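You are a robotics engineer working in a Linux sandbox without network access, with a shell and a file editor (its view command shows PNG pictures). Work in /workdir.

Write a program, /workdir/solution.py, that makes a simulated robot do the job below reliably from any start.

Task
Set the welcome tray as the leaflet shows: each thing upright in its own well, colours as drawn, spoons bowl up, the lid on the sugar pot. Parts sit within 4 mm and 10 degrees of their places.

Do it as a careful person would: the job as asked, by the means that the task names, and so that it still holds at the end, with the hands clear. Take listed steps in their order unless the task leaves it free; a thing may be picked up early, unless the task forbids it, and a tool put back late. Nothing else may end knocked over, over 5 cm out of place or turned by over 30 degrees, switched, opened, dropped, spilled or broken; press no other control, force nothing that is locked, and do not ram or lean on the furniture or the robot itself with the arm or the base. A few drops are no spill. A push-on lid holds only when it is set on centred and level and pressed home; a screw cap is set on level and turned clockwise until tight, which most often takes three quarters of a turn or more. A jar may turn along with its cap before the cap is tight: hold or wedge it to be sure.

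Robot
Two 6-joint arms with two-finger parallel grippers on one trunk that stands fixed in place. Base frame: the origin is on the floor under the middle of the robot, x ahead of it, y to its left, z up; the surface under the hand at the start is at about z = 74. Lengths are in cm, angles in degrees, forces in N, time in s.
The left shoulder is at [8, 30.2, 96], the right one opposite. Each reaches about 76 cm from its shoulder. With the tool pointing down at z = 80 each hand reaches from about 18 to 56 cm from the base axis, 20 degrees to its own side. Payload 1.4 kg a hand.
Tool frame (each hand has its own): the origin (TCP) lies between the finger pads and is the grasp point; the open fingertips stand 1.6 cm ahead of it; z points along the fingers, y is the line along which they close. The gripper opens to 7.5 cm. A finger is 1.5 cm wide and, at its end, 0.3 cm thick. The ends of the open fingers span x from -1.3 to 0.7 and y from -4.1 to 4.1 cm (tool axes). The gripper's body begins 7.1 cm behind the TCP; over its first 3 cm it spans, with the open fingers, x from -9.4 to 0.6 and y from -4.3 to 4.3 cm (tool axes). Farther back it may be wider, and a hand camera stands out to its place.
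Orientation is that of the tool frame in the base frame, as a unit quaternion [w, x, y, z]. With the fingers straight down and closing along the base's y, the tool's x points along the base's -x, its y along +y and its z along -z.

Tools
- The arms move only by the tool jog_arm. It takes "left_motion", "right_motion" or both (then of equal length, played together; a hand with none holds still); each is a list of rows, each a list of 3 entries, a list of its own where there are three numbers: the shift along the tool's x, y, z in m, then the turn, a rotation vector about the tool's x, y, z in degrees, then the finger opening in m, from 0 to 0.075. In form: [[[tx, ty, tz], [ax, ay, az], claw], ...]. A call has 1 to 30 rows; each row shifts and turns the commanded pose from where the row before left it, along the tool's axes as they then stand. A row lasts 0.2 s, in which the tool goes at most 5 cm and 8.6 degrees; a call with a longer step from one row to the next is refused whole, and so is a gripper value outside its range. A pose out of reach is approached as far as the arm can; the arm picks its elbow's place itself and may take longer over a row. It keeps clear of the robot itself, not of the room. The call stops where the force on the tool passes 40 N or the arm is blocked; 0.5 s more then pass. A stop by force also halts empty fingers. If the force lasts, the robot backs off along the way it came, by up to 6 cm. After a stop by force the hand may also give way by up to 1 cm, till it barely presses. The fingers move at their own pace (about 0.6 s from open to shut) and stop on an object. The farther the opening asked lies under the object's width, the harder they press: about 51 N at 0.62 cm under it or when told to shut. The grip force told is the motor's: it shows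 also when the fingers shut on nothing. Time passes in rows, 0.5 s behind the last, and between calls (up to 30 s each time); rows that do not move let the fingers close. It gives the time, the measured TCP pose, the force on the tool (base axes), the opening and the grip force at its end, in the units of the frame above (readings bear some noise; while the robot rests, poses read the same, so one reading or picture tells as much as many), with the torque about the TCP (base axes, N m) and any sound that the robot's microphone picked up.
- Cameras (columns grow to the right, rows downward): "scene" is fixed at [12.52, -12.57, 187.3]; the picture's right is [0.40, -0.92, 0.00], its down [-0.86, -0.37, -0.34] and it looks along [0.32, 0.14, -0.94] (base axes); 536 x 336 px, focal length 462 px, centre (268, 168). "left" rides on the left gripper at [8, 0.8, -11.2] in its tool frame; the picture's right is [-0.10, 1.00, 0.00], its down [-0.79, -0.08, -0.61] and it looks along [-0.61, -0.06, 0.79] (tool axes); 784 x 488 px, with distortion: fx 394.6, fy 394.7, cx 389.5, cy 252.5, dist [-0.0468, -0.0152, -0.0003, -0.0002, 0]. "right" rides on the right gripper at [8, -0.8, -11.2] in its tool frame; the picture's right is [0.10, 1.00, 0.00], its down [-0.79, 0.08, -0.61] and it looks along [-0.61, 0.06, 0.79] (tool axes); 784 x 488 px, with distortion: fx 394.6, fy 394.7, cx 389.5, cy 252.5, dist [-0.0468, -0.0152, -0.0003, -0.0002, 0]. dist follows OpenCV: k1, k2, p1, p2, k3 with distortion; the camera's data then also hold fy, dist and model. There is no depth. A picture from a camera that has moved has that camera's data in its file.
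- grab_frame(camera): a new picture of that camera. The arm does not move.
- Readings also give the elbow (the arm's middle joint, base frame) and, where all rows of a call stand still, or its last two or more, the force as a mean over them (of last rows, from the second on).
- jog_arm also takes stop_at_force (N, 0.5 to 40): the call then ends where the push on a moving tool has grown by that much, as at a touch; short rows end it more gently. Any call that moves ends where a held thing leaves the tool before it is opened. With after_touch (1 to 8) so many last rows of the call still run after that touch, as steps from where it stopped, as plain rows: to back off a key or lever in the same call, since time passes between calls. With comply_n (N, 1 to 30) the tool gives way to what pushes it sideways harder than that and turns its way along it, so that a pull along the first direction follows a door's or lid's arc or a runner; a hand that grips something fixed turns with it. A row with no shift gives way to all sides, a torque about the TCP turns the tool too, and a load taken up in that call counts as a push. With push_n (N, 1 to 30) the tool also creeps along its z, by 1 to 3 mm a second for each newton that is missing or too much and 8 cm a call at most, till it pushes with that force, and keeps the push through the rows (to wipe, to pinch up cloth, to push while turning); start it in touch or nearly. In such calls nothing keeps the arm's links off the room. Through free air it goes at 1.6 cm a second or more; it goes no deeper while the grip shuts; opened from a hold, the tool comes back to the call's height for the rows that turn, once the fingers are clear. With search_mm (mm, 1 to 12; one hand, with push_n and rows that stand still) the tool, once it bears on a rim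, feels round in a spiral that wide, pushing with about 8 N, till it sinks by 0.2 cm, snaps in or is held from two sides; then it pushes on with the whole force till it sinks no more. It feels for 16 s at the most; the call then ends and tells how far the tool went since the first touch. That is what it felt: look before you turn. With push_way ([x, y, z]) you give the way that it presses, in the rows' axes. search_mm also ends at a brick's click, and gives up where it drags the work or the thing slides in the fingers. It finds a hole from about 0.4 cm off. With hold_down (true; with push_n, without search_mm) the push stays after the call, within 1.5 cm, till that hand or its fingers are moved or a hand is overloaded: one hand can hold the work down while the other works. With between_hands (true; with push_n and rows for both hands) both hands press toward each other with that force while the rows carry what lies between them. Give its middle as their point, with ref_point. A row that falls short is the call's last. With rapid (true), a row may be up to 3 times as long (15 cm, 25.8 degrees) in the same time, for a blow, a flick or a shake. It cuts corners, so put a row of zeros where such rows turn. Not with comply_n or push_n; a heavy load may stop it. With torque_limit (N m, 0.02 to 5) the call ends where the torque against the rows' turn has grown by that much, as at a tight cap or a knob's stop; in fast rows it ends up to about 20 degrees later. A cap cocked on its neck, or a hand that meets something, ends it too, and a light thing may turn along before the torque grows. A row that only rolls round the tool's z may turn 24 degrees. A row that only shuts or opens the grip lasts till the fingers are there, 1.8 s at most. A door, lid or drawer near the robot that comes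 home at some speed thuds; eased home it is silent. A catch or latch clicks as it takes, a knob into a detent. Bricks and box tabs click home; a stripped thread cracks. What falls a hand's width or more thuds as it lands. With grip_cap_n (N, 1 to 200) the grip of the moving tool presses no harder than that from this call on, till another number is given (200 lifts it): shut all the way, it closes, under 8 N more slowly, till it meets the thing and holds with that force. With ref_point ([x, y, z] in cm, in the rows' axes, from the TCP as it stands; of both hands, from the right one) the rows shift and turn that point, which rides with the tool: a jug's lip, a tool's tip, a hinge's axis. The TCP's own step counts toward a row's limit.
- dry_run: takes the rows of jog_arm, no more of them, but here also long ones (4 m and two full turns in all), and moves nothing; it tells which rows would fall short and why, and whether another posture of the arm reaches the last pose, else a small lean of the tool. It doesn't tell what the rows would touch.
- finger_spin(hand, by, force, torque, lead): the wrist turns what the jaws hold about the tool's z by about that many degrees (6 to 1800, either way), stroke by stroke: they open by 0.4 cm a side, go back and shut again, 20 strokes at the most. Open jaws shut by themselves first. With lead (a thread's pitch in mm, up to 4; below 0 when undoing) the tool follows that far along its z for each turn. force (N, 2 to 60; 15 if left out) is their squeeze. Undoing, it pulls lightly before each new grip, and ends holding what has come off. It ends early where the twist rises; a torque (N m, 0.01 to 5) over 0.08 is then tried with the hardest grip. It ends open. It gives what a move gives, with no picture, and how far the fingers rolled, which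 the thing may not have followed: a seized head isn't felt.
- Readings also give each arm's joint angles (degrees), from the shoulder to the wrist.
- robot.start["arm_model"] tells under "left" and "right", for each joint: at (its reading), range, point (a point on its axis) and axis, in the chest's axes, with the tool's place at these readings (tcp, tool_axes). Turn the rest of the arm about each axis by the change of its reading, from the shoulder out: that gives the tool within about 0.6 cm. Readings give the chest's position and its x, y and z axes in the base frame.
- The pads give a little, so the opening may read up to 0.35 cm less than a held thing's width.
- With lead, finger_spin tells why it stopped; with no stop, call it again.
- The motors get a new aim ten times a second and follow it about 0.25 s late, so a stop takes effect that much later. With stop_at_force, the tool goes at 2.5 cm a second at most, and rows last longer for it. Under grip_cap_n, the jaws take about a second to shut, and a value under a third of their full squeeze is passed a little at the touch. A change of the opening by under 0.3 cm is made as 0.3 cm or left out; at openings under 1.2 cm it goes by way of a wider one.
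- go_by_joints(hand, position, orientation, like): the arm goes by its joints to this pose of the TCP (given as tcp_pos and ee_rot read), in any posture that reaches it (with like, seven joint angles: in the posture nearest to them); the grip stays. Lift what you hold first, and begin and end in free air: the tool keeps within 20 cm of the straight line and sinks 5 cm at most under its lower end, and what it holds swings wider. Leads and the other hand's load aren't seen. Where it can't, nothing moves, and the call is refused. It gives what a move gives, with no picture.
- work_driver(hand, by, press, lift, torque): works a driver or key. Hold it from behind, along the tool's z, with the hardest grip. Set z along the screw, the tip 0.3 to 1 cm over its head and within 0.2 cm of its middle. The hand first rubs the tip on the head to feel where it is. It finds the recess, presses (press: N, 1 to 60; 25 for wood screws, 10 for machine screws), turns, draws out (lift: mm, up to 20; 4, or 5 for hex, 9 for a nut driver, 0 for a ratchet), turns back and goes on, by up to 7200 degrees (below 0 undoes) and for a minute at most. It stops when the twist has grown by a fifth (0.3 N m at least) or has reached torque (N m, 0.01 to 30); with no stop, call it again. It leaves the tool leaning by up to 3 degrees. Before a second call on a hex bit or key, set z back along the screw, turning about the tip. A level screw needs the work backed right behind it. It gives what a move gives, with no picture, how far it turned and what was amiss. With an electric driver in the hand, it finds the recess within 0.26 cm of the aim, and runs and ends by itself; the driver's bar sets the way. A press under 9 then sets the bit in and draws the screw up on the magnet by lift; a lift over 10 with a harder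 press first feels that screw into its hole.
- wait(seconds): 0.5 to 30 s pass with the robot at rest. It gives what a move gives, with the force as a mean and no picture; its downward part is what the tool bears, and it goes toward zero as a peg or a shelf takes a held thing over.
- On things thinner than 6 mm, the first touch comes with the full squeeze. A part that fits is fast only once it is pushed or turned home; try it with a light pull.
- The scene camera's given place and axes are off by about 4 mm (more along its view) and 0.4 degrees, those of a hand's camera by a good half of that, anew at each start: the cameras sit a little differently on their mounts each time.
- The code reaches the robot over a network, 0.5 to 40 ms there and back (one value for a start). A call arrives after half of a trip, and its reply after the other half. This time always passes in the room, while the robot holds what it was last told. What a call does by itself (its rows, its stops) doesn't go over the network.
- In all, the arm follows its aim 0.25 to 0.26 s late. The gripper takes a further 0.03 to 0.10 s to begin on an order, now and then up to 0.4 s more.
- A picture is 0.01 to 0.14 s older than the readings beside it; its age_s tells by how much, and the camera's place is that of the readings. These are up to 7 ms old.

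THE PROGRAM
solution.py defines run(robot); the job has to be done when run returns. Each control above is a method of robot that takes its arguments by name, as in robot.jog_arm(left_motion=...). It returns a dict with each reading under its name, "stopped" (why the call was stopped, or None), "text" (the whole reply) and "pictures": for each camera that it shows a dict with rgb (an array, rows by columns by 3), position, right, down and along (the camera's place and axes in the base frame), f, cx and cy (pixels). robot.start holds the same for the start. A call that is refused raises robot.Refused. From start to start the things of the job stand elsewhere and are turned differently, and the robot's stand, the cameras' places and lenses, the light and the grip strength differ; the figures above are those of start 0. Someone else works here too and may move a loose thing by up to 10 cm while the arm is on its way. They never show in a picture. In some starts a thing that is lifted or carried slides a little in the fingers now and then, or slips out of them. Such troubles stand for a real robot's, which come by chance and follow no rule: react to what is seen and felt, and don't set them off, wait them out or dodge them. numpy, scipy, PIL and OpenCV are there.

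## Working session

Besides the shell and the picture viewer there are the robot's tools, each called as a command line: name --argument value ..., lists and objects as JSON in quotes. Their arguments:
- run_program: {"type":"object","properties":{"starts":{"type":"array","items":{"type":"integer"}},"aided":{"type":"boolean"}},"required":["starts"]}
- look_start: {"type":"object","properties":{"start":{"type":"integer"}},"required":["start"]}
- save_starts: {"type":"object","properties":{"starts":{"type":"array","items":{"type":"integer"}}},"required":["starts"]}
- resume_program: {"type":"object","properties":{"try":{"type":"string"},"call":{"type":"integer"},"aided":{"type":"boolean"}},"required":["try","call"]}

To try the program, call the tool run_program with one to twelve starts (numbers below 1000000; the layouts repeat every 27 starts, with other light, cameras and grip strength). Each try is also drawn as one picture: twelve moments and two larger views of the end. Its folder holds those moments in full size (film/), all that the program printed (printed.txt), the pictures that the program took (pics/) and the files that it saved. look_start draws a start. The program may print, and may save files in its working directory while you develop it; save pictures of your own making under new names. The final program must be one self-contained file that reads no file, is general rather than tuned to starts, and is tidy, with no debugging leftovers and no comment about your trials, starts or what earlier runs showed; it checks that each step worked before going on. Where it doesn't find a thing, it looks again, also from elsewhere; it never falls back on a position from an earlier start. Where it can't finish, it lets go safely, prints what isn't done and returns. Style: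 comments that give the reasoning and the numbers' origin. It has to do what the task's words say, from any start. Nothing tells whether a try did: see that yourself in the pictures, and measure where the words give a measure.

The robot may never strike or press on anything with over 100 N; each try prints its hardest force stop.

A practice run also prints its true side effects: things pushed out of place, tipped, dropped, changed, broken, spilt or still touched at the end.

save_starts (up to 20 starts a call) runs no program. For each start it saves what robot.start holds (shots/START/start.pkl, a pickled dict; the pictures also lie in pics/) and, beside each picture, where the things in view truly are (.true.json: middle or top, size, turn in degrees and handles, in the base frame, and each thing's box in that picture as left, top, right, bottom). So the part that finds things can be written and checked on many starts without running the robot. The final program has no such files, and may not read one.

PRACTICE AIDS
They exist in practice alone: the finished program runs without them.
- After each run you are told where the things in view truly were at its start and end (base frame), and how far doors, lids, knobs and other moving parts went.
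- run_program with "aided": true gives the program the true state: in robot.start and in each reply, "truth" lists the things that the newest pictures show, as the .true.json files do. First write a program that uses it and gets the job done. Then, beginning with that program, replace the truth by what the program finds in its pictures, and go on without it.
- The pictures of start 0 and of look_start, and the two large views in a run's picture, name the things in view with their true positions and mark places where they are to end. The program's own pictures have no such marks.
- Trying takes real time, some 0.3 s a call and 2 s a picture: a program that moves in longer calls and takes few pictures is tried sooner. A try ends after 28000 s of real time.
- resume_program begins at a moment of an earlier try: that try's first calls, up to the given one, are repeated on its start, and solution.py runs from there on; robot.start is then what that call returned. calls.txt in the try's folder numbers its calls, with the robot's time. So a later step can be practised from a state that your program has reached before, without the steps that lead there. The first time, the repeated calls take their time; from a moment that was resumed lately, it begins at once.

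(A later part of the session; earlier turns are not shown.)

View /tmp/a.png

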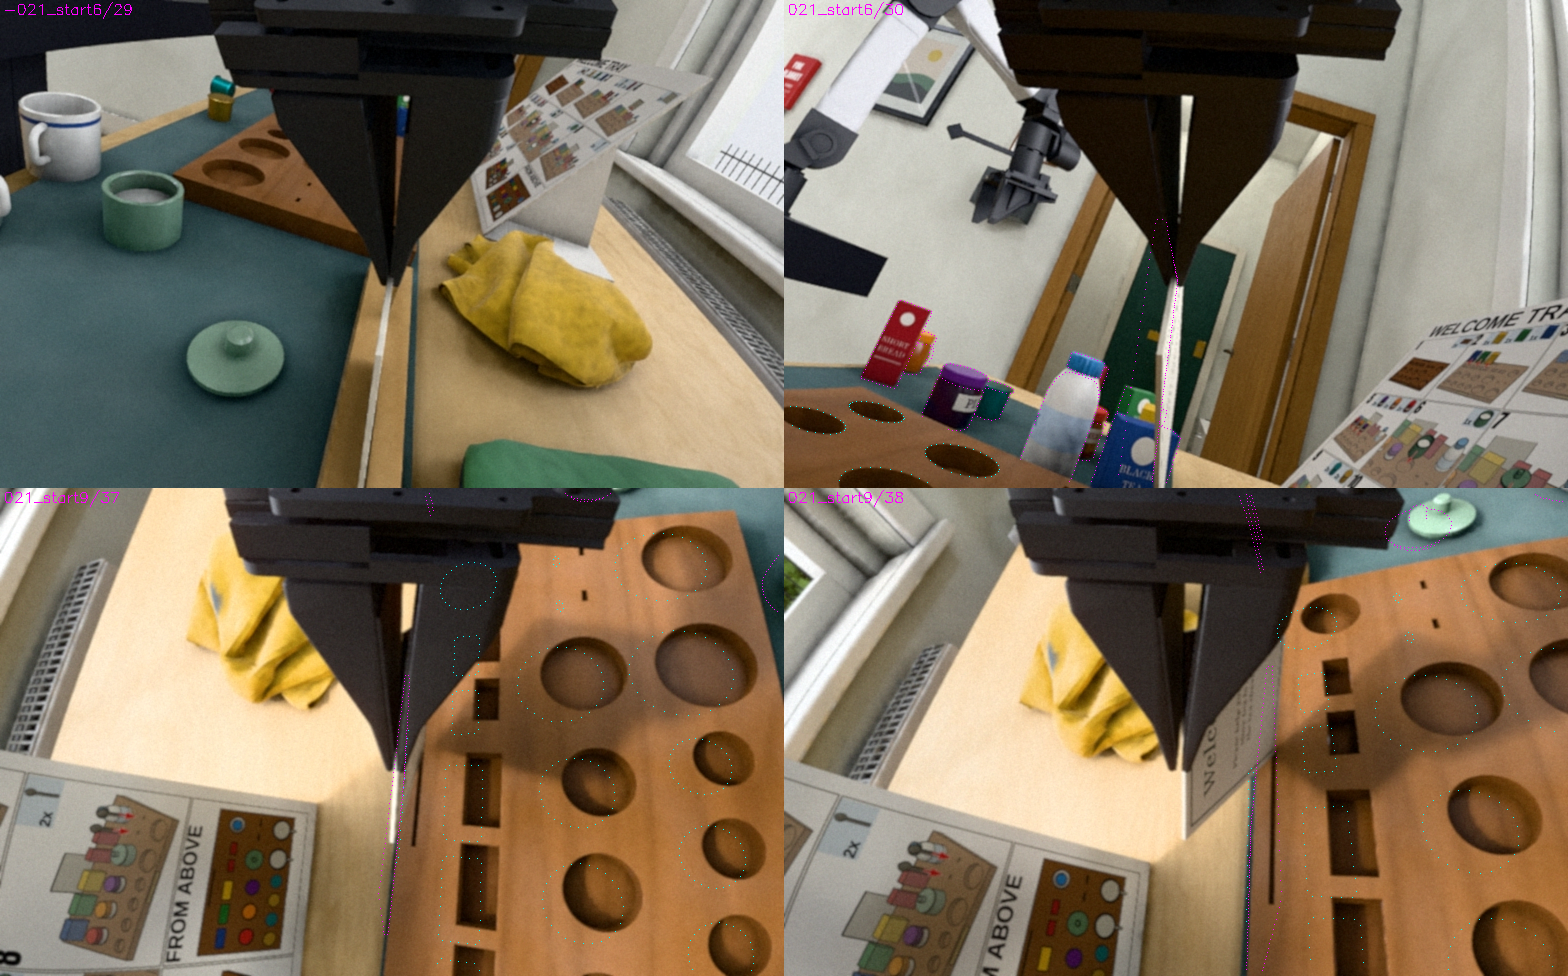

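```bash
cd /workdir; wc -l src/*.py; cat src/10_geometry.py src/20_world.py
```

```text
   196 src/10_geometry.py
   179 src/20_world.py
    80 src/22_colours.py
    97 src/25_kinds.py
   238 src/30_camera.py
   316 src/40_things.py
   368 src/50_arm.py
   219 src/55_plan.py
   573 src/60_job.py
  2266 total
"""Sets the welcome tray as its leaflet shows.

The tray is the measuring standard: its wells have a known layout, so every picture that shows
some of it tells where the hand's camera truly is.  These sightings calibrate each arm while it
works.  Things are found by colour and measured by fitting their outlines.  A planner chooses a
grip that suits both the place where a thing stands and its well; where there is none (the thing
lies on its side, or only the other arm reaches the well) it sets the thing down on the mat first.

Lengths are in cm and angles in degrees.  Poses are 4 x 4 matrices in the tray's frame: origin
under the tray's middle, axes and heights as in the base frame.  A small displacement is six
numbers: a shift, then a rotation vector about the pose's own origin, both along the tray's axes.
"""
import copy
import functools
import itertools

import cv2
import numpy as np
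from scipy.spatial import ConvexHull
from scipy.spatial.transform import Rotation

X, Y, Z = np.eye(3)


class Trouble(Exception):
    """A step did not work; the caller looks again and tries anew."""


# ---------------------------------------------------------------------------------- geometry

def turn(axis, angle):
    """Pose (or array of poses) that turns about a unit axis."""
    a = np.radians(np.asarray(angle, float))[..., None, None]
    k = np.zeros((4, 4))
    k[:3, :3] = skew(axis)
    return np.eye(4) + np.sin(a) * k + (1 - np.cos(a)) * (k @ k)


def shift(x=0.0, y=0.0, z=0.0):
    """Pose (or array of poses) that only shifts."""
    p = np.stack(np.broadcast_arrays(x, y, z), -1)
    m = np.tile(np.eye(4), p.shape[:-1] + (1, 1))
    m[..., :3, 3] = p
    return m


def skew(v):
    return np.array([[0, -v[2], v[1]], [v[2], 0, -v[0]], [-v[1], v[0], 0.0]])


def inv(m):
    return np.linalg.inv(m)


def apply(m, points):
    return points @ np.swapaxes(m[..., :3, :3], -1, -2) + (m[..., None, :3, 3] if m.ndim > 2 else m[:3, 3])


def unit(v):
    return v / (np.linalg.norm(v, axis=-1, keepdims=True) + 1e-12)


def angle_between(a, b):
    return np.degrees(np.arccos(np.clip((unit(a) * unit(b)).sum(-1), -1, 1)))


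def nudge(m, step):
    """The pose after a small displacement."""
    out = np.eye(4)
    out[:3, :3] = cv2.Rodrigues(np.radians(step[3:]))[0] @ m[:3, :3]
    out[:3, 3] = m[:3, 3] + step[:3]
    return out


def between(a, b):
    """The displacement that leads from pose a to pose b."""
    spin = Rotation.from_matrix(b[:3, :3] @ a[:3, :3].T).as_rotvec(degrees=True)
    return np.r_[b[:3, 3] - a[:3, 3], spin]


def lever(arm):
    """Maps a displacement about one point to the same displacement about a point `arm` from it."""
    m = np.eye(6)
    m[:3, 3:] = -skew(arm) * np.radians(1)
    return m


def spread(cm, degrees):
    """Covariance of a displacement; each argument is one number or one per axis."""
    return np.diag(np.r_[np.broadcast_to(cm, 3), np.broadcast_to(degrees, 3)] ** 2.0)


def grid(*axes):
    """All combinations of the given values, one row each."""
    return np.stack([a.ravel() for a in np.meshgrid(*axes, indexing="ij")], -1).astype(float)


class Solid:
    """A convex body, given by its corners."""

    def __init__(self, corners, colour=None):
        self.corners = np.asarray(corners, float)
        self.hull = ConvexHull(self.corners)
        self.planes = np.unique(self.hull.equations.round(5), axis=0)
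        self.colour = colour

    def depth(self, points):
        """How far points lie inside; outside, it is no less than minus their distance."""
        return -(points @ self.planes[:, :3].T + self.planes[:, 3]).max(-1)

    def hides(self, pose, eye, points, grow=0.0):
        """Which points lie behind this body, seen from the eye."""
        back = inv(pose)
        eye, rays = apply(back, eye), (points - eye) @ back[:3, :3].T
        slope = rays @ self.planes[:, :3].T
        room = grow - self.planes[:, :3] @ eye - self.planes[:, 3]
        with np.errstate(divide="ignore", invalid="ignore"):
            reach = room / slope
        enter = np.where(slope < 0, reach, 0).max(1)
        leave = np.where(slope >= 0, reach, 1).min(1)
        return (enter < leave) & (enter < 1)


def block(x, y, z, colour=None):
    return Solid(grid(x, y, z), colour)


def lathe(profile, colour=None):
    """A round body from (radius, height) pairs; 32 sides stay within 0.15 mm of a circle."""
    a = np.linspace(0, 2 * np.pi, 32, endpoint=False)
    return Solid(np.vstack([np.c_[r * np.cos(a), r * np.sin(a), np.full(32, z)] for r, z in profile]), colour)


# -------------------------------------------------------------------------------- kinematics
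# Link lengths and ranges are those of robot.start["arm_model"].  The joints are counted here
# the same way for both arms: swing (to the left), shoulder, elbow, wrist pitch, wrist side
# swing (to the left) and roll; with all of them at zero the tool points straight ahead.

SIDE = {"left": 1, "right": -1}
UPPER_ARM, FOREARM, ELBOW_OFFSET, WRIST, HAND, CRANK = 26.4, 24.5, 6.0, 7.4, 16.63, 4.4
REACH = UPPER_ARM + np.hypot(FOREARM, ELBOW_OFFSET)
# The elbow is kept 21 degrees from straight (which is at -76): there a few millimetres of
# reach make several degrees, also at the wrist, which therefore keeps 3 degrees from its stop.
JOINT_LOW = np.array([-125.0, -85, -55, -88, -85, -118])
JOINT_HIGH = np.array([125.0, 116, 84, 85, 85, 118])
TOOL_AT_ZERO = shift(HAND, 0, -CRANK) @ turn(Y, 90)


def forward(q):
    """Frames of the six joints and the tool, in the frame of the arm's foot."""
    q = np.moveaxis(np.asarray(q, float), -1, 0)
    frames = [turn(Z, q[0])]
    for offset, axis, angle in (((2, 0, 0), Y, q[1]), ((0, 0, UPPER_ARM), Y, q[2]),
                                ((FOREARM, 0, ELBOW_OFFSET), Y, q[3]), ((WRIST, 0, 0), Z, q[4]),
                                ((0, 0, 0), X, q[5])):
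        frames.append(frames[-1] @ shift(*offset) @ turn(axis, angle))
    return frames + [frames[-1] @ TOOL_AT_ZERO]


def bend_arm(out, up):
    """Shoulder and elbow angles that bring the wrist so far out and up; NaN beyond reach."""
    lower = REACH - UPPER_ARM
    with np.errstate(invalid="ignore"):
        bend = np.arccos((out ** 2 + up ** 2 - UPPER_ARM ** 2 - lower ** 2) / (2 * UPPER_ARM * lower))
    shoulder = np.arctan2(out, up) - np.arctan2(lower * np.sin(bend), UPPER_ARM + lower * np.cos(bend))
    return np.degrees(shoulder), np.degrees(bend + np.arctan2(ELBOW_OFFSET, FOREARM)) - 90


def inverse(tool):
    """Joint angles for tool poses in the frame of the arm's foot; NaN beyond reach."""
    x, z = tool[..., :3, 0], tool[..., :3, 2]
    w = tool[..., :3, 3] - HAND * z - CRANK * x
    swing = np.arctan2(w[..., 1], w[..., 0])
    out = np.stack([np.cos(swing), np.sin(swing), 0 * swing], -1)
    pitch = np.arctan2(-z[..., 2], (z * out).sum(-1))
    side = np.arcsin(np.clip((z * np.cross(Z, out)).sum(-1), -1, 1))
    shoulder, elbow = bend_arm((w * out).sum(-1) - 2 - WRIST * np.cos(pitch), w[..., 2] + WRIST * np.sin(pitch))
    unrolled = -np.sin(pitch)[..., None] * out - np.cos(pitch)[..., None] * Z
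    roll = np.arctan2((x * np.cross(z, unrolled)).sum(-1), (x * unrolled).sum(-1))
    swing, pitch, side, roll = np.degrees([swing, pitch, side, roll])
    return np.stack([swing, shoulder, elbow, pitch - shoulder - elbow, side, roll], -1)


def to_column(q):
    """Joint angles as swing, wrist out, wrist up, tool pitch, side swing, roll: good for paths."""
    q = np.moveaxis(np.asarray(q, float), -1, 0)
    a, b = np.radians(q[1]), np.radians(q[1] + q[2])
    out = UPPER_ARM * np.sin(a) + FOREARM * np.cos(b) + ELBOW_OFFSET * np.sin(b)
    up = UPPER_ARM * np.cos(a) - FOREARM * np.sin(b) + ELBOW_OFFSET * np.cos(b)
    return np.stack([q[0], out, up, q[1] + q[2] + q[3], q[4], q[5]], -1)


def from_column(c):
    c = np.moveaxis(np.asarray(c, float), -1, 0)
    shoulder, elbow = bend_arm(c[1], c[2])
    return np.stack([c[0], shoulder, elbow, c[3] - shoulder - elbow, c[4], c[5]], -1)


# ------------------------------------------------------------------------- the fixed furniture
# All of it is measured from pictures, in the tray's frame.

TABLE_Z, MAT_Z, TRAY_Z, RACK_Z = 74.0, 75.2, 77.4, 77.2
TRAY = ((-11.3, 11.3), (-18.0, 18.0))
MAT = ((-21.1, 11.0), (-42.9, 42.9))
RACK = ((7.4, 11.0), (-42.0, -20.5))
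TABLE = ((-25.5, 14.0), (-57.0, 57.0))               # the part of it where things may lie
FURNITURE = [block(*TRAY, (MAT_Z, TRAY_Z)), block(*MAT, (TABLE_Z, MAT_Z)), block(*RACK, (MAT_Z, RACK_Z))]
CLOTHS = ((14.0, 40.0), (-60.0, -2.0), 79.5)         # the duster and the shirts behind the mat
LEAFLET = np.array([0.866, 0.0, -0.5, 25.3])         # it leans back by 30 degrees and stands behind this plane
LEAFLET_SPAN = (-3.0, 48.0)
PLATFORM = ((-9.0, 15.6), (-42.0, 42.0), 85.2)       # the arms' common foot plate, in the base frame

# The wells in the leaflet's order: x, y, depth, then the radius, or half the length along x and along y.
WELLS = {
    "blue tea": (6.05, 14.2, 1.6, 1.2, 2.4), "green tea": (6.05, 8.4, 1.6, 1.2, 2.4), "yellow tea": (6.05, 2.6, 1.6, 1.2, 2.4),
    "shortbread 1": (6.05, -3.6, 1.6, 0.9, 1.6), "shortbread 2": (6.05, -8.0, 1.6, 0.9, 1.6), "milk": (6.05, -14.2, 1.6, 2.2),
    "card": (10.25, 2.0, 0.9, 0.16, 4.6),
    "red jam": (-0.75, 14.2, 1.4, 2.1), "orange jam": (-0.75, 8.0, 1.4, 2.1), "purple jam": (-0.75, 1.8, 1.4, 2.1),
    "pot": (-0.15, -5.4, 1.2, 2.7), "spoon 1": (-0.55, -11.4, 1.8, 0.2, 0.48), "spoon 2": (-0.55, -15.4, 1.8, 0.2, 0.48),
    "gold capsule 1": (-7.55, 15.2, 1.2, 1.63), "teal capsule 1": (-7.55, 10.2, 1.2, 1.63),
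    "gold capsule 2": (-7.55, 5.2, 1.2, 1.63), "teal capsule 2": (-7.55, 0.2, 1.2, 1.63),
    "cup 1": (-7.35, -5.8, 1.2, 2.92), "cup 2": (-7.35, -14.0, 1.2, 2.92),
}
# The rack's slots, in which the spoons and the card stand at first.
SLOTS = {"spoon 3": (9.27, -22.75, 1.6, 0.2, 0.48), "spoon 4": (9.27, -27.55, 1.6, 0.2, 0.48), "card 2": (9.07, -36.75, 1.6, 0.16, 4.6)}
STEPS = [step for well in WELLS for step in ((well, "lid") if well == "pot" else (well,))]

# Where a thing stands when it is seated, and how deep below the rim.  The cups' handles point to
# the robot.  The lid's plug reaches 0.7 cm into the pot, which is 4 cm high.
SEATS = {name: (shift(x, y, rim - depth) @ turn(Z, 180 * ("cup" in name)), depth)
         for holes, rim in ((WELLS, TRAY_Z), (SLOTS, RACK_Z)) for name, (x, y, depth, *_) in holes.items()}
SEATS["lid"] = (SEATS["pot"][0] @ shift(z=4.0 - 0.7), 0.7)


def sort_of(seat):
    return seat.rstrip(" 1234")


def inside(points, area, margin=0.0):
    (x0, x1), (y0, y1) = area[:2]
    x, y = points[..., 0], points[..., 1]
    return (x > x0 - margin) & (x < x1 + margin) & (y > y0 - margin) & (y < y1 + margin)


def height_maps():
    """The furniture's height for each millimetre of the table: with the holes closed, and open.

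    The holes are made 2.5 mm wider all round, so that a roughly known thing still sinks in.
    """
    xs, ys = (np.arange(low + 0.05, high, 0.1) for low, high in TABLE)
    points = grid(xs, ys).reshape(len(xs), len(ys), 2)
    tops = np.select([inside(points, TRAY), inside(points, RACK), inside(points, MAT)], [TRAY_Z, RACK_Z, MAT_Z], TABLE_Z)
    floors = tops.copy()
    for x, y, depth, *size in [*WELLS.values(), *SLOTS.values()]:
        off = abs(points - (x, y))
        floors[((off - size).max(-1) if len(size) == 2 else np.linalg.norm(off, axis=-1) - size[0]) < 0.25] -= depth
    return tops, floors


TOPS, FLOORS = height_maps()


def ground_height(points, heights=FLOORS):
    i, j = (np.clip((points[..., k] - TABLE[k][0]) * 10, 0, heights.shape[k] - 1).astype(int) for k in (0, 1))
    return heights[i, j]


def landmark_edges():
    """Points on the wells' rims and the furniture's outlines.

    A row holds the point, the outward direction, how the colour changes going inward, and when
    the point is on the outline: 0 always, 1 if its side faces the camera, -1 if it faces away.
    """
    # A change of hue alone is not mistaken for the edge of a shadow.
    darker, redder = unit(np.array([[-1.0, -1, -1], [1, -0.2, -0.8]]))
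    rows = []

    def sides(xs, ys, heights, changes, pitch):
        corners = np.array([(xs[0], ys[0]), (xs[0], ys[1]), (xs[1], ys[1]), (xs[1], ys[0]), (xs[0], ys[0])])
        for a, b, outward, change in zip(corners, corners[1:], (-X, Y, X, -Y), changes):
            count = int(np.ceil(np.linalg.norm(b - a) / pitch))
            for t, (z, when) in itertools.product((np.arange(count) + 0.5) / count, heights):
                if change is not None:
                    rows.append(np.r_[a + (b - a) * t, z, outward, change, when])

    for x, y, _, *size in WELLS.values():
        if len(size) == 1:
            for a in np.linspace(0, 2 * np.pi, 28, endpoint=False):
                outward = np.array([np.cos(a), np.sin(a), 0])
                rows.append(np.r_[(x, y, TRAY_Z) + size[0] * outward, outward, darker, 0])
        else:
            sides((x - size[0], x + size[0]), (y - size[1], y + size[1]), [(TRAY_Z, 0)], [darker] * 4, 0.6)
    sides(*TRAY, [(TRAY_Z, -1), (MAT_Z + 0.15, 1)], [redder, redder, darker, redder], 0.8)      # its shadow hides the foot
    sides(*MAT, [(MAT_Z, -1), (TABLE_Z, 1)], [-redder] * 4, 1.0)
    sides(*RACK, [(RACK_Z, -1), (MAT_Z + 0.15, 1)], [redder, redder, None, None], 1.0)
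    return np.array(rows)


LANDMARKS = landmark_edges()


# ------------------------------------------------------------------------------------ the hand
# A finger as the cameras show it: at each z of the tool, the x of its back edge and its
# thickness.  Its front edge is straight.

FINGER = np.array([(1.6, -0.4, 0.3), (0.0, -1.75, 0.5), (-1.45, -2.7, 0.7), (-3.2, -3.8, 1.45), (-4.4, -6.3, 2.1),
                   (-5.0, -9.6, 2.4), (-6.5, -9.6, 2.7)])
FINGER_FRONT = 0.7
FULLY_OPEN = 7.5
# Its silhouette in its own hand's camera: x, distance from the pad's face, z.
FINGER_OUTLINE = np.array([(-3.76, 0, -3.2), (-1.72, 0, 0.02), (-0.46, 0, 1.4), (0.6, 0, 1.42), (0.6, 0.28, 1.42),
                           (0.75, 0.66, -1.45), (0.75, 1.56, -3.6)])


def finger_pieces(width):
    """The corners of convex pieces that make up both fingers."""
    return [np.array([(x, side * (width / 2 + y), z) for z, back, thick in FINGER[k:k + 2]
                      for x in (back, FINGER_FRONT) for y in (0, thick)])
            for side in (1, -1) for k in range(len(FINGER) - 1)]


def shut_hand():
    """Balls (x, y, z, radius, finger) that cover the hand: points on the fingers, larger ones behind."""
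    balls = []
    for z in (1.6, 0.8, 0.0, -0.7, -1.45, -2.3, -3.2, -4.4, -5.0):
        back, thick = (np.interp(-z, -FINGER[:, 0], FINGER[:, k]) for k in (1, 2))
        for x in np.linspace(back, FINGER_FRONT, int(np.ceil((FINGER_FRONT - back) / 1.7)) + 1):
            balls += [(x, side * y, z, 0, side) for side in (1, -1) for y in (0, thick)]
    balls += [(x, y, -7.5, 1.2, 0) for x in (-8.6, -6, -3, -0.4) for y in (-3.6, -1.2, 1.2, 3.6)]      # slide rail
    balls += [(-8.3, 0, -9.6, 1.9, 0)] + [(-CRANK, 0, z, 3.0, 0) for z in (-11, -14, -17)]            # motors
    balls += [(x, 0, -12, 0.9, 0) for x in (0, 1.5, 3, 4.5, 6)]                                        # camera rod
    balls += [(8.3, y, -12, 1.8, 0) for y in (-0.8, 0.8)]                                              # camera
    return np.array(balls, float)


SHUT_HAND = shut_hand()


def hand_balls(width):
    """The hand's balls (x, y, z, radius) at an opening, or at each of an array of openings."""
    return SHUT_HAND[:, :4] + np.asarray(width)[..., None, None] / 2 * SHUT_HAND[:, 4:] * (0, 1, 0, 0)


class Obstacles:
    """The room as upright prisms with rounded corners, so that straight up is always free."""

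    def __init__(self, prisms):
        """A prism is x, y, heading, half length, half width, rounding radius, top."""
        self.prisms = np.array(prisms, float).reshape(-1, 7)

    def distance(self, points):
        """From each point to the nearest prism or the leaflet, up to 5 cm; negative inside."""
        flat = points.reshape(-1, 3).astype(np.float32)
        near = np.maximum(-(flat @ LEAFLET[:3] + LEAFLET[3]),
                          np.maximum(LEAFLET_SPAN[0] - flat[:, 1], flat[:, 1] - LEAFLET_SPAN[1]))
        near = np.minimum(near, flat[:, 2] - TABLE_Z)
        for x, y, heading, a, b, radius, top in self.prisms.tolist():
            size = np.hypot(a, b) + radius + 5
            i = np.nonzero((flat[:, 2] < top + 5) & (abs(flat[:, 0] - x) < size) & (abs(flat[:, 1] - y) < size))[0]
            dx, dy, dz = (flat[i] - np.float32([x, y, top])).T
            c, s = np.cos(np.radians(heading)), np.sin(np.radians(heading))
            u, v = abs(c * dx + s * dy) - a, abs(c * dy - s * dx) - b
            side = np.hypot(np.maximum(u, 0), np.maximum(v, 0)) + np.minimum(np.maximum(u, v), 0) - radius
            gap = np.hypot(np.maximum(side, 0), np.maximum(dz, 0)) + np.minimum(np.maximum(side, dz), 0)
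            near[i] = np.minimum(near[i], gap)
        return np.minimum(near, 5).reshape(points.shape[:-1])

    def clearance(self, poses, balls):
        """The least room (up to 2 cm or more) around balls that ride on each of the poses."""
        return (self.distance(apply(poses, balls[..., :3])) - balls[..., 3]).min(-1)


def prism(xs, ys, top, frame=np.eye(4)):
    x, y, _ = apply(frame, np.array([np.mean(xs), np.mean(ys), 0]))
    return (x, y, np.degrees(np.arctan2(frame[1, 0], frame[0, 0])), np.ptp(xs) / 2, np.ptp(ys) / 2, 0, top)
```

```bash
cd /workdir; cat src/50_arm.py
```

```text
# ------------------------------------------------------------------------------------- an arm

class Calibration:
    """Kalman filter for how an arm's true pose differs from what its motors read."""

    # Standard deviations beforehand, sized to the errors of some millimetres and 2 to 6 degrees.
    OFFSET, SAG, PLAY, FOOT, MOUNT, DRIFT = (slice(*s) for s in ((0, 6), (6, 12), (12, 18), (18, 24), (24, 30), (30, 36)))
    SIGMA = np.r_[1.2, 0.8, 0.8, 2.0, 2.0, 2.5,         # zero of each joint
                  0.01, 0.1, 0.1, 0.25, 0.25, 0.1,      # sag, in degrees per N m of the arm's weight
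                  [0.07] * 6,                           # backlash
                  0.8, 0.8, 0.4, 0.5, 0.6, 0.6,         # the arm's foot against the tray
                  [0.25] * 3, [0.25] * 3,               # the camera on the hand
                  [0.04] * 3, [0.07] * 3]               # the rest, which changes with the posture

    def __init__(self, foot):
        self.nominal_foot = foot
        self.state = np.zeros(len(self.SIGMA))
        self.doubt = np.diag(self.SIGMA ** 2)
        self.sightings = 0

    @property
    def foot(self):
        return nudge(self.nominal_foot, self.state[self.FOOT])

    @property
    def mount_error(self):
        return nudge(np.eye(4), self.state[self.MOUNT])

    @staticmethod
    def axes(frames):
        return np.stack([f[..., :3, k] for f, k in zip(frames, (2, 1, 1, 1, 2, 0))], -2)

    def weight_torques(self, frames):
        """Of the links' rough masses (kg) on each joint, in N m."""
        joints = np.stack([f[..., :3, 3] for f in frames[:6]], -2)
        hand = frames[5][..., :3, 3] + 6 * frames[5][..., :3, 0]
        loads = (((joints[..., 1, :] + joints[..., 2, :]) / 2, 1.5, 2), ((joints[..., 2, :] + joints[..., 3, :]) / 2, 1.0, 3),
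                 (joints[..., 4, :], 0.5, 4), (hand, 1.0, 6))
        moment = sum(np.cross(at[..., None, :] - joints, -0.0981 * mass * Z) * (np.arange(6) < borne_by)[:, None]
                     for at, mass, borne_by in loads)
        return (moment * self.axes(frames)).sum(-1)

    def joint_error(self, q, play=0.0):
        s = self.state
        return s[self.OFFSET] + s[self.SAG] * self.weight_torques(forward(q)) + s[self.PLAY] * play

    def predict(self, q, play, mount):
        """The camera's pose at the joint readings q, and its derivative by the state."""
        frames = [self.foot @ f for f in forward(q + self.joint_error(q, play))]
        tool = frames[6]
        camera = nudge(tool @ self.mount_error @ mount, self.state[self.DRIFT])
        eye = camera[:3, 3]
        joints = np.array([np.r_[np.cross(axis, eye - f[:3, 3]) * np.radians(1), axis]
                           for f, axis in zip(frames, self.axes(frames))]).T
        return camera, np.hstack([joints, joints * self.weight_torques(frames), joints * play, lever(eye - self.foot[:3, 3]),
                                  lever(eye - tool[:3, 3]) @ np.kron(np.eye(2), tool[:3, :3]), np.eye(6)])

    def moved(self, by):
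        """What was learnt about the drift fades over some 30 degrees of joint travel."""
        keep = np.ones(len(self.state))
        keep[self.DRIFT] = np.exp(-np.linalg.norm(by) / 30)
        self.state *= keep
        self.doubt = self.doubt * np.outer(keep, keep) + np.diag(self.SIGMA ** 2 * (1 - keep ** 2))

    def learn(self, slope, step, information):
        """Takes in a fit that moved the camera by `step` from the prediction."""
        # No picture is trusted beyond 0.2 mm and 0.04 degrees; the first ones less, as the
        # derivatives are still taken some degrees away from the truth.
        floor = spread(0.02, 0.04) * (100 if self.sightings < 2 else 1)
        before = slope @ self.doubt @ slope.T
        pull = (information + inv(before)) @ step
        gain = self.doubt @ slope.T @ inv(np.eye(6) + information @ (before + floor))
        self.state = self.state + gain @ pull
        self.doubt = self.doubt - gain @ information @ slope @ self.doubt
        self.doubt = (self.doubt + self.doubt.T) / 2
        self.sightings += 1


SQUEEZE = 20.0          # N; light cartons bear it.  The spoon and the card get twice that, lest they swivel.
PINCH = 4.0             # N; a card askew in such a grip bears on its slot with less than 1 N
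# Friction leaves each joint about so many degrees short of its aim.
LAG = np.array([0.12, 0.38, 0.22, 0.27, 0.27, 0.17])


class Arm:
    """One arm.  `joints`, `tool` and all targets are true values; only `read` and `aim` are the motors'."""

    def __init__(self, robot, name, base):
        self.robot, self.name = robot, name
        self.foot_in_base = shift(6, 30 * SIDE[name], 96)
        self.calibration = Calibration(base @ self.foot_in_base)
        self.play = np.zeros(6)
        self.reply = robot.start
        self.read = self.aim = self.to_joints(self.reading())
        self.dragged = self.aim             # where friction alone would have left the joints
        self.width = self.opening = min(robot.start[name + "_width"], FULLY_OPEN)
        picture = robot.start["pictures"][name]
        self.lens = Lens(picture)
        self.given_mount = inv(self.reading()) @ camera_pose(picture)
        self.mount = self.given_mount       # the camera's true pose on the fingers' frame
        self.mat_rgb = None
        self.load = None                    # the thing in the hand
        self.taken = self.hold = None       # its pose in the tool's frame when it was gripped, and now
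        self.gripped = 0.0                  # the opening at which it is held; 0 once it has slipped out
        self.squeeze = 0.0
        self.parked = False

    def reading(self):
        w, x, y, z = self.reply[self.name + "_ee_rot"]
        m = shift(*self.reply[self.name + "_tcp_pos"])
        m[:3, :3] = Rotation.from_quat([x, y, z, w]).as_matrix()
        return m

    def to_joints(self, tool_in_base):
        return inverse(inv(self.foot_in_base) @ tool_in_base)

    def note(self, read):
        """Takes a new joint reading.  Backlash changes sides within 0.3 degrees of travel."""
        if np.isfinite(read).all():
            self.play = np.clip(self.play + (read - self.read) / 0.3, -1, 1)
            self.calibration.moved(read - self.read)
            self.read = read

    @property
    def flange(self):
        """From the end of the kinematic chain to the fingers' frame."""
        return self.calibration.mount_error @ self.given_mount @ inv(self.mount)

    @property
    def tool(self):
        return self.calibration.predict(self.read, self.play, self.given_mount)[0] @ inv(self.mount)

    @property
    def joints(self):
        return self.read + self.calibration.joint_error(self.read, self.play)

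    def pose_at(self, q):
        return self.calibration.foot @ forward(q)[6] @ self.flange

    def solve(self, tools):
        return inverse(inv(self.calibration.foot) @ tools @ inv(self.flange))

    @property
    def stops(self):
        """The joints' lowest and highest angles; the true ones and the readings both have to keep within the ranges."""
        offset = self.calibration.state[Calibration.OFFSET]
        return JOINT_LOW + np.maximum(offset, 0), JOINT_HIGH + np.minimum(offset, 0)

    def slack(self, q):
        """Degrees to the nearest joint stop; -inf beyond reach."""
        low, high = self.stops
        return np.nan_to_num(np.minimum(q - low, high - q).min(-1), nan=-np.inf)

    def within_reach(self, column):
        """Joint angles for column coordinates; the wrist is drawn in and tilted where it has to be."""
        low, high = self.stops
        column, reach = np.array(column), np.hypot(*to_column(low + 1)[1:3])
        column[..., 1] = np.minimum(column[..., 1], np.sqrt(np.maximum(reach ** 2 - column[..., 2] ** 2, 0)))
        q = from_column(column)
        q[..., 3] = np.clip(q[..., 3], low[3] + 1, high[3] - 1)
        return q

    def raised(self, q, by):
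        return self.within_reach(to_column(q) + (0, 0, by, 0, 0, 0))

    def for_motors(self, q):
        return q - self.calibration.joint_error(q, self.play)

    def rows(self, aims):
        tools = forward(np.vstack([self.aim, aims]))[6]
        steps = inv(tools[:-1]) @ tools[1:]
        spins = Rotation.from_matrix(steps[:, :3, :3]).as_rotvec(degrees=True)
        return {self.name + "_motion": [[(s[:3, 3] / 100).tolist(), r.tolist(), self.opening / 100]
                                        for s, r in zip(steps, spins)]}

    def send(self, aims, **options):
        """Plays motor aims, one a row; raises Trouble if the arm was stopped or has lost its load."""
        self.parked, aims = False, np.array(aims)
        for _ in range(12):
            self.reply = self.robot.jog_arm(**self.rows(aims[:30]), **options)
            self.width, stopped = self.reply[self.name + "_width"], self.reply["stopped"] or ""
            self.dragged = functools.reduce(lambda q, aim: np.clip(q, aim - LAG, aim + LAG), aims[:30], self.read)
            self.note(self.to_joints(self.reading()))
            self.aim = self.read if stopped else aims[:30][-1]
            # The robot also says so when a thing only shifts, as the card does in a light grip.
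            gone = "left the tool" in stopped
            least = max(self.gripped - 0.6, 0.3) if gone and self.squeeze > PINCH else min(self.gripped - 0.5, 0.3)
            if self.gripped and self.width < least:
                self.gripped = 0.0
                raise Trouble(f"the {self.load.name} slipped out of the fingers")
            if gone:
                aims = self.paced(aims[np.linalg.norm(aims - self.read, axis=1).argmin():], 1.0)
            elif stopped:
                raise Trouble(f"the {self.name} arm {stopped}")
            elif not len(aims := aims[30:]):
                return
        raise Trouble(f"the {self.name} arm keeps stopping")

    def trim(self):
        """After a move through free air, half of the miss is put down to sag and drift, which last."""
        miss = np.clip(between(*forward([self.dragged, self.read])[6]), -0.5, 0.5)
        aim = inverse(nudge(forward(self.aim)[6], miss / 2))
        self.aim = aim if np.isfinite(aim).all() else self.aim

    def paced(self, aims, pace):
        """Rows along a dense path of motor aims, of `pace` cm or 7.5 degrees at most.

        They start gently and end more gently still, so that the soft arm comes to rest without swinging.
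        """
        aims = np.vstack([self.aim, aims])
        tools = forward(aims)[6]
        steps = inv(tools[:-1]) @ tools[1:]
        spin = np.degrees(Rotation.from_matrix(steps[:, :3, :3]).magnitude())
        time = np.r_[0, np.cumsum(np.maximum(np.linalg.norm(steps[:, :3, 3], axis=1) / pace, spin / 7.5) + 1e-6)]
        for count in itertools.count(2):
            k = np.arange(count)
            ticks = np.cumsum(np.minimum(np.minimum((k + 1) / 2.5, ((count - k) / 3.5) ** 1.5), 1))
            if ticks[-1] >= time[-1]:
                ticks = np.r_[ticks / ticks[-1], 1] * time[-1]
                return np.stack([np.interp(ticks, time, column) for column in aims.T], 1)

    def follow(self, path, pace=4.0):
        """Travels along a dense path of joint angles."""
        self.send(self.paced(self.for_motors(path), pace))
        # Sag explains a centimetre; beyond that the controller has held the arm back.
        if np.linalg.norm(forward(self.aim)[6][:3, 3] - forward(self.read)[6][:3, 3]) > 2:
            self.aim = self.read
            raise Trouble(f"the {self.name} arm fell short")
        self.trim()

    def rise(self, by):
        self.follow(np.linspace(self.joints, self.raised(self.joints, by), 8), 2.0)

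    def travel_to(self, poses):
        """By how much the motors have to turn for the tool to go from where it is to these poses."""
        path = self.solve(np.array([self.tool, *poses]))
        if self.slack(path[1:]).min() < -4 or not np.isfinite(path).all():
            raise Trouble(f"the {self.name} arm does not reach there")
        return self.for_motors(path[1:]) - self.for_motors(path[0])

    def glide(self, target, pace=1.2, touching=False):
        """Moves the tool straight to a pose near by, leading each joint by its lag.

        Against something in the way it presses with about 0.5 N for each millimetre left to go.
        """
        here, times = self.tool, np.linspace(0, 1, 7)[1:]
        path = self.read + self.travel_to([nudge(here, t * between(here, target)) for t in times])
        lead = LAG * np.clip((path[-1] - self.read) / 0.05, -1, 1)
        push = self.aim - np.clip(self.aim, self.read - LAG, self.read + LAG)
        self.send(self.paced(path + lead + np.outer(1 - times, push), pace))
        if not touching:
            self.trim()

    def stir(self, radius):
        """Circles about the present aim, so that a thing pressed on a rim finds the opening."""
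        angles = np.radians(np.arange(0, 481, 40))
        radii = radius * np.minimum(np.minimum(angles, angles[::-1]) / 1.2, 1)
        self.send(self.aim + self.travel_to(shift(radii * np.cos(angles), radii * np.sin(angles)) @ self.tool))

    def relax(self):
        """Takes off whatever push the arm exerts; friction keeps it where it is."""
        self.send(self.paced([self.read], 1.0))

    def open(self, opening, rows=2):
        self.opening, self.gripped = float(min(opening, FULLY_OPEN)), 0.0
        self.send([self.aim] * rows)

    def shut(self, force):
        self.opening, self.squeeze = 0.0, force
        self.send([self.aim] * 4, grip_cap_n=force)

    def allows(self, path):
        """Whether the controller, which keeps the arm off the robot itself, would follow this path."""
        aims = self.paced(self.for_motors(path), 2.5)
        aims = aims[np.unique(np.linspace(0, len(aims) - 1, 30).round().astype(int))]
        try:
            return "fall short" not in self.robot.dry_run(**self.rows(aims))["text"]
        except self.robot.Refused:
            return False

    def balls(self):
        """Balls that cover the hand and what it holds."""
        balls = hand_balls(max(self.width, self.opening))
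        if self.load:
            points = apply(self.hold, self.load.kind.bumpers)
            balls = np.vstack([balls, np.c_[points, np.zeros(len(points))]])
        return balls

    def look(self, blockers):
        """Takes a picture, finds the camera's true pose from it and improves the calibration."""
        picture = self.robot.grab_frame(camera=self.name)["pictures"][self.name]
        self.note(self.to_joints(camera_pose(picture) @ inv(self.given_mount)))
        view = View(picture, None, self.mount, self.width)
        view.read, view.play = self.read, self.play
        if self.load:
            blockers = blockers + [(solid, self.tool @ self.hold, 0.4) for solid in self.load.kind.solids]
        cal = self.calibration
        guess, slope = cal.predict(self.read, self.play, self.given_mount)
        doubt = slope @ cal.doubt @ slope.T
        unsure = np.sqrt(np.trace(doubt[3:, 3:]))
        for tries, wider in ((60 if unsure > 2 else 8 if unsure > 0.6 else 1, 1), (12, 6)):
            information, count, share = align(view, guess, wider * doubt, blockers, tries)
            # While the arm is uncalibrated, only a wide view of the wells rules out a false fit.
            if share > 0.5 and count > (120 if unsure > 2 else 20 * wider ** 0.5):
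                cal.learn(slope, between(guess, view.pose), information)
                break
        view.pose = cal.predict(self.read, self.play, self.given_mount)[0]
        self.mat_rgb = view.classify(self.mat_rgb)
        return view

    def realign(self, view, blockers):
        """Sets the pose of an earlier view anew, with all that has been learnt since."""
        cal = copy.deepcopy(self.calibration)
        cal.moved(np.inf)
        guess, slope = cal.predict(view.read, view.play, self.given_mount)
        if align(view, guess, slope @ cal.doubt @ slope.T, blockers)[2] < 0.5:
            view.pose = guess
        self.mat_rgb = view.classify(self.mat_rgb)

    def find_fingers(self, views):
        """Fits the camera's place on the hand to the open fingers, which alone stay sharp in the views' mean."""
        mean = copy.copy(views[0])
        mean.rgb = np.mean([view.rgb for view in views], 0, dtype=np.float32)
        mean.free, mean.pose = self.lens.free_mask(), self.given_mount.copy()
        parts = []
        for side in (1, -1):
            corners = (FINGER_OUTLINE + self.width / 2 * Y) * (1, side, 1)
            for a, b, count in zip(corners, corners[1:], (14, 8, 3, 2, 10, 16)):
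                parts += [(a + (b - a) * (k + 0.5) / count, side * unit(b - a)) for k in range(count)]
        points, along = np.array(parts).transpose(1, 0, 2)
        outward = unit(np.cross(along, points - mean.eye))
        outward *= np.sign(outward[25, 2])          # point 25 is on a fingertip's end
        for span in narrowing(14) + [2.5] * 2:
            found, across, weight = mean.edges(points, along, outward, span, lambda c, *_: -c.sum(-1) / 1.7)
            miss, slope = mean.linearise(points, mean.eye, found, across)
            slope, w, firm = slope[:, :3], robust(miss, weight, span), np.eye(3) / 0.25 ** 2
            pull = slope.T * w @ miss + firm @ (self.given_mount[:3, 3] - mean.eye)
            mean.pose[:3, 3] += np.linalg.solve(slope.T * w @ slope + firm, pull)
        self.mount = mean.pose


def route(arm, start, end, room, balls, margin=1.5):
    """A dense path of joint angles between two postures that keeps clear of the room, or None.

    The lowest path is preferred, since a thing that slips out of the fingers then falls least.
    """
    a, b = to_column(start), to_column(end)
    ends = arm.pose_at(np.array([start, end]))
    clear = np.minimum(room.clearance(ends, balls), margin) - 0.1
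    for rise, pull_in in ((0, 0), (2, 0), (4, 0), (6, 0), (8, 0), (11, 0), (8, 6), (12, 6), (15, 10), (18, 14)):
        top = max(a[2], b[2]) + rise
        first, last = a.copy(), b.copy()
        first[2] = last[2] = top
        t = np.linspace(0, 1, 36)[:, None]
        across = first + (last - first) * t - pull_in * np.sin(np.pi * t) * (0, 1, 0, 0, 0, 0)
        up, down = (np.linspace(*pair, 2 + int(abs(pair[0][2] - pair[1][2]))) for pair in ((a, first), (last, b)))
        path = arm.within_reach(np.vstack([up, across, down]))
        path[0], path[-1] = start, end
        if arm.slack(path[2:-2]).min() < min(0, *arm.slack(path[[0, -1]])) or not np.isfinite(path).all():
            continue
        # Near its ends a path may be as tight as they are.
        poses = arm.pose_at(path)
        aside = np.linalg.norm(poses[:, None, :2, 3] - ends[:, :2, 3], axis=-1) + abs(path[:, None, 5] - path[[0, -1], 5]) / 10
        if (room.clearance(poses, balls) >= np.minimum((clear + 0.5 * np.maximum(aside - 0.3, 0)).min(1), margin)).all():
            return path
    return None
```

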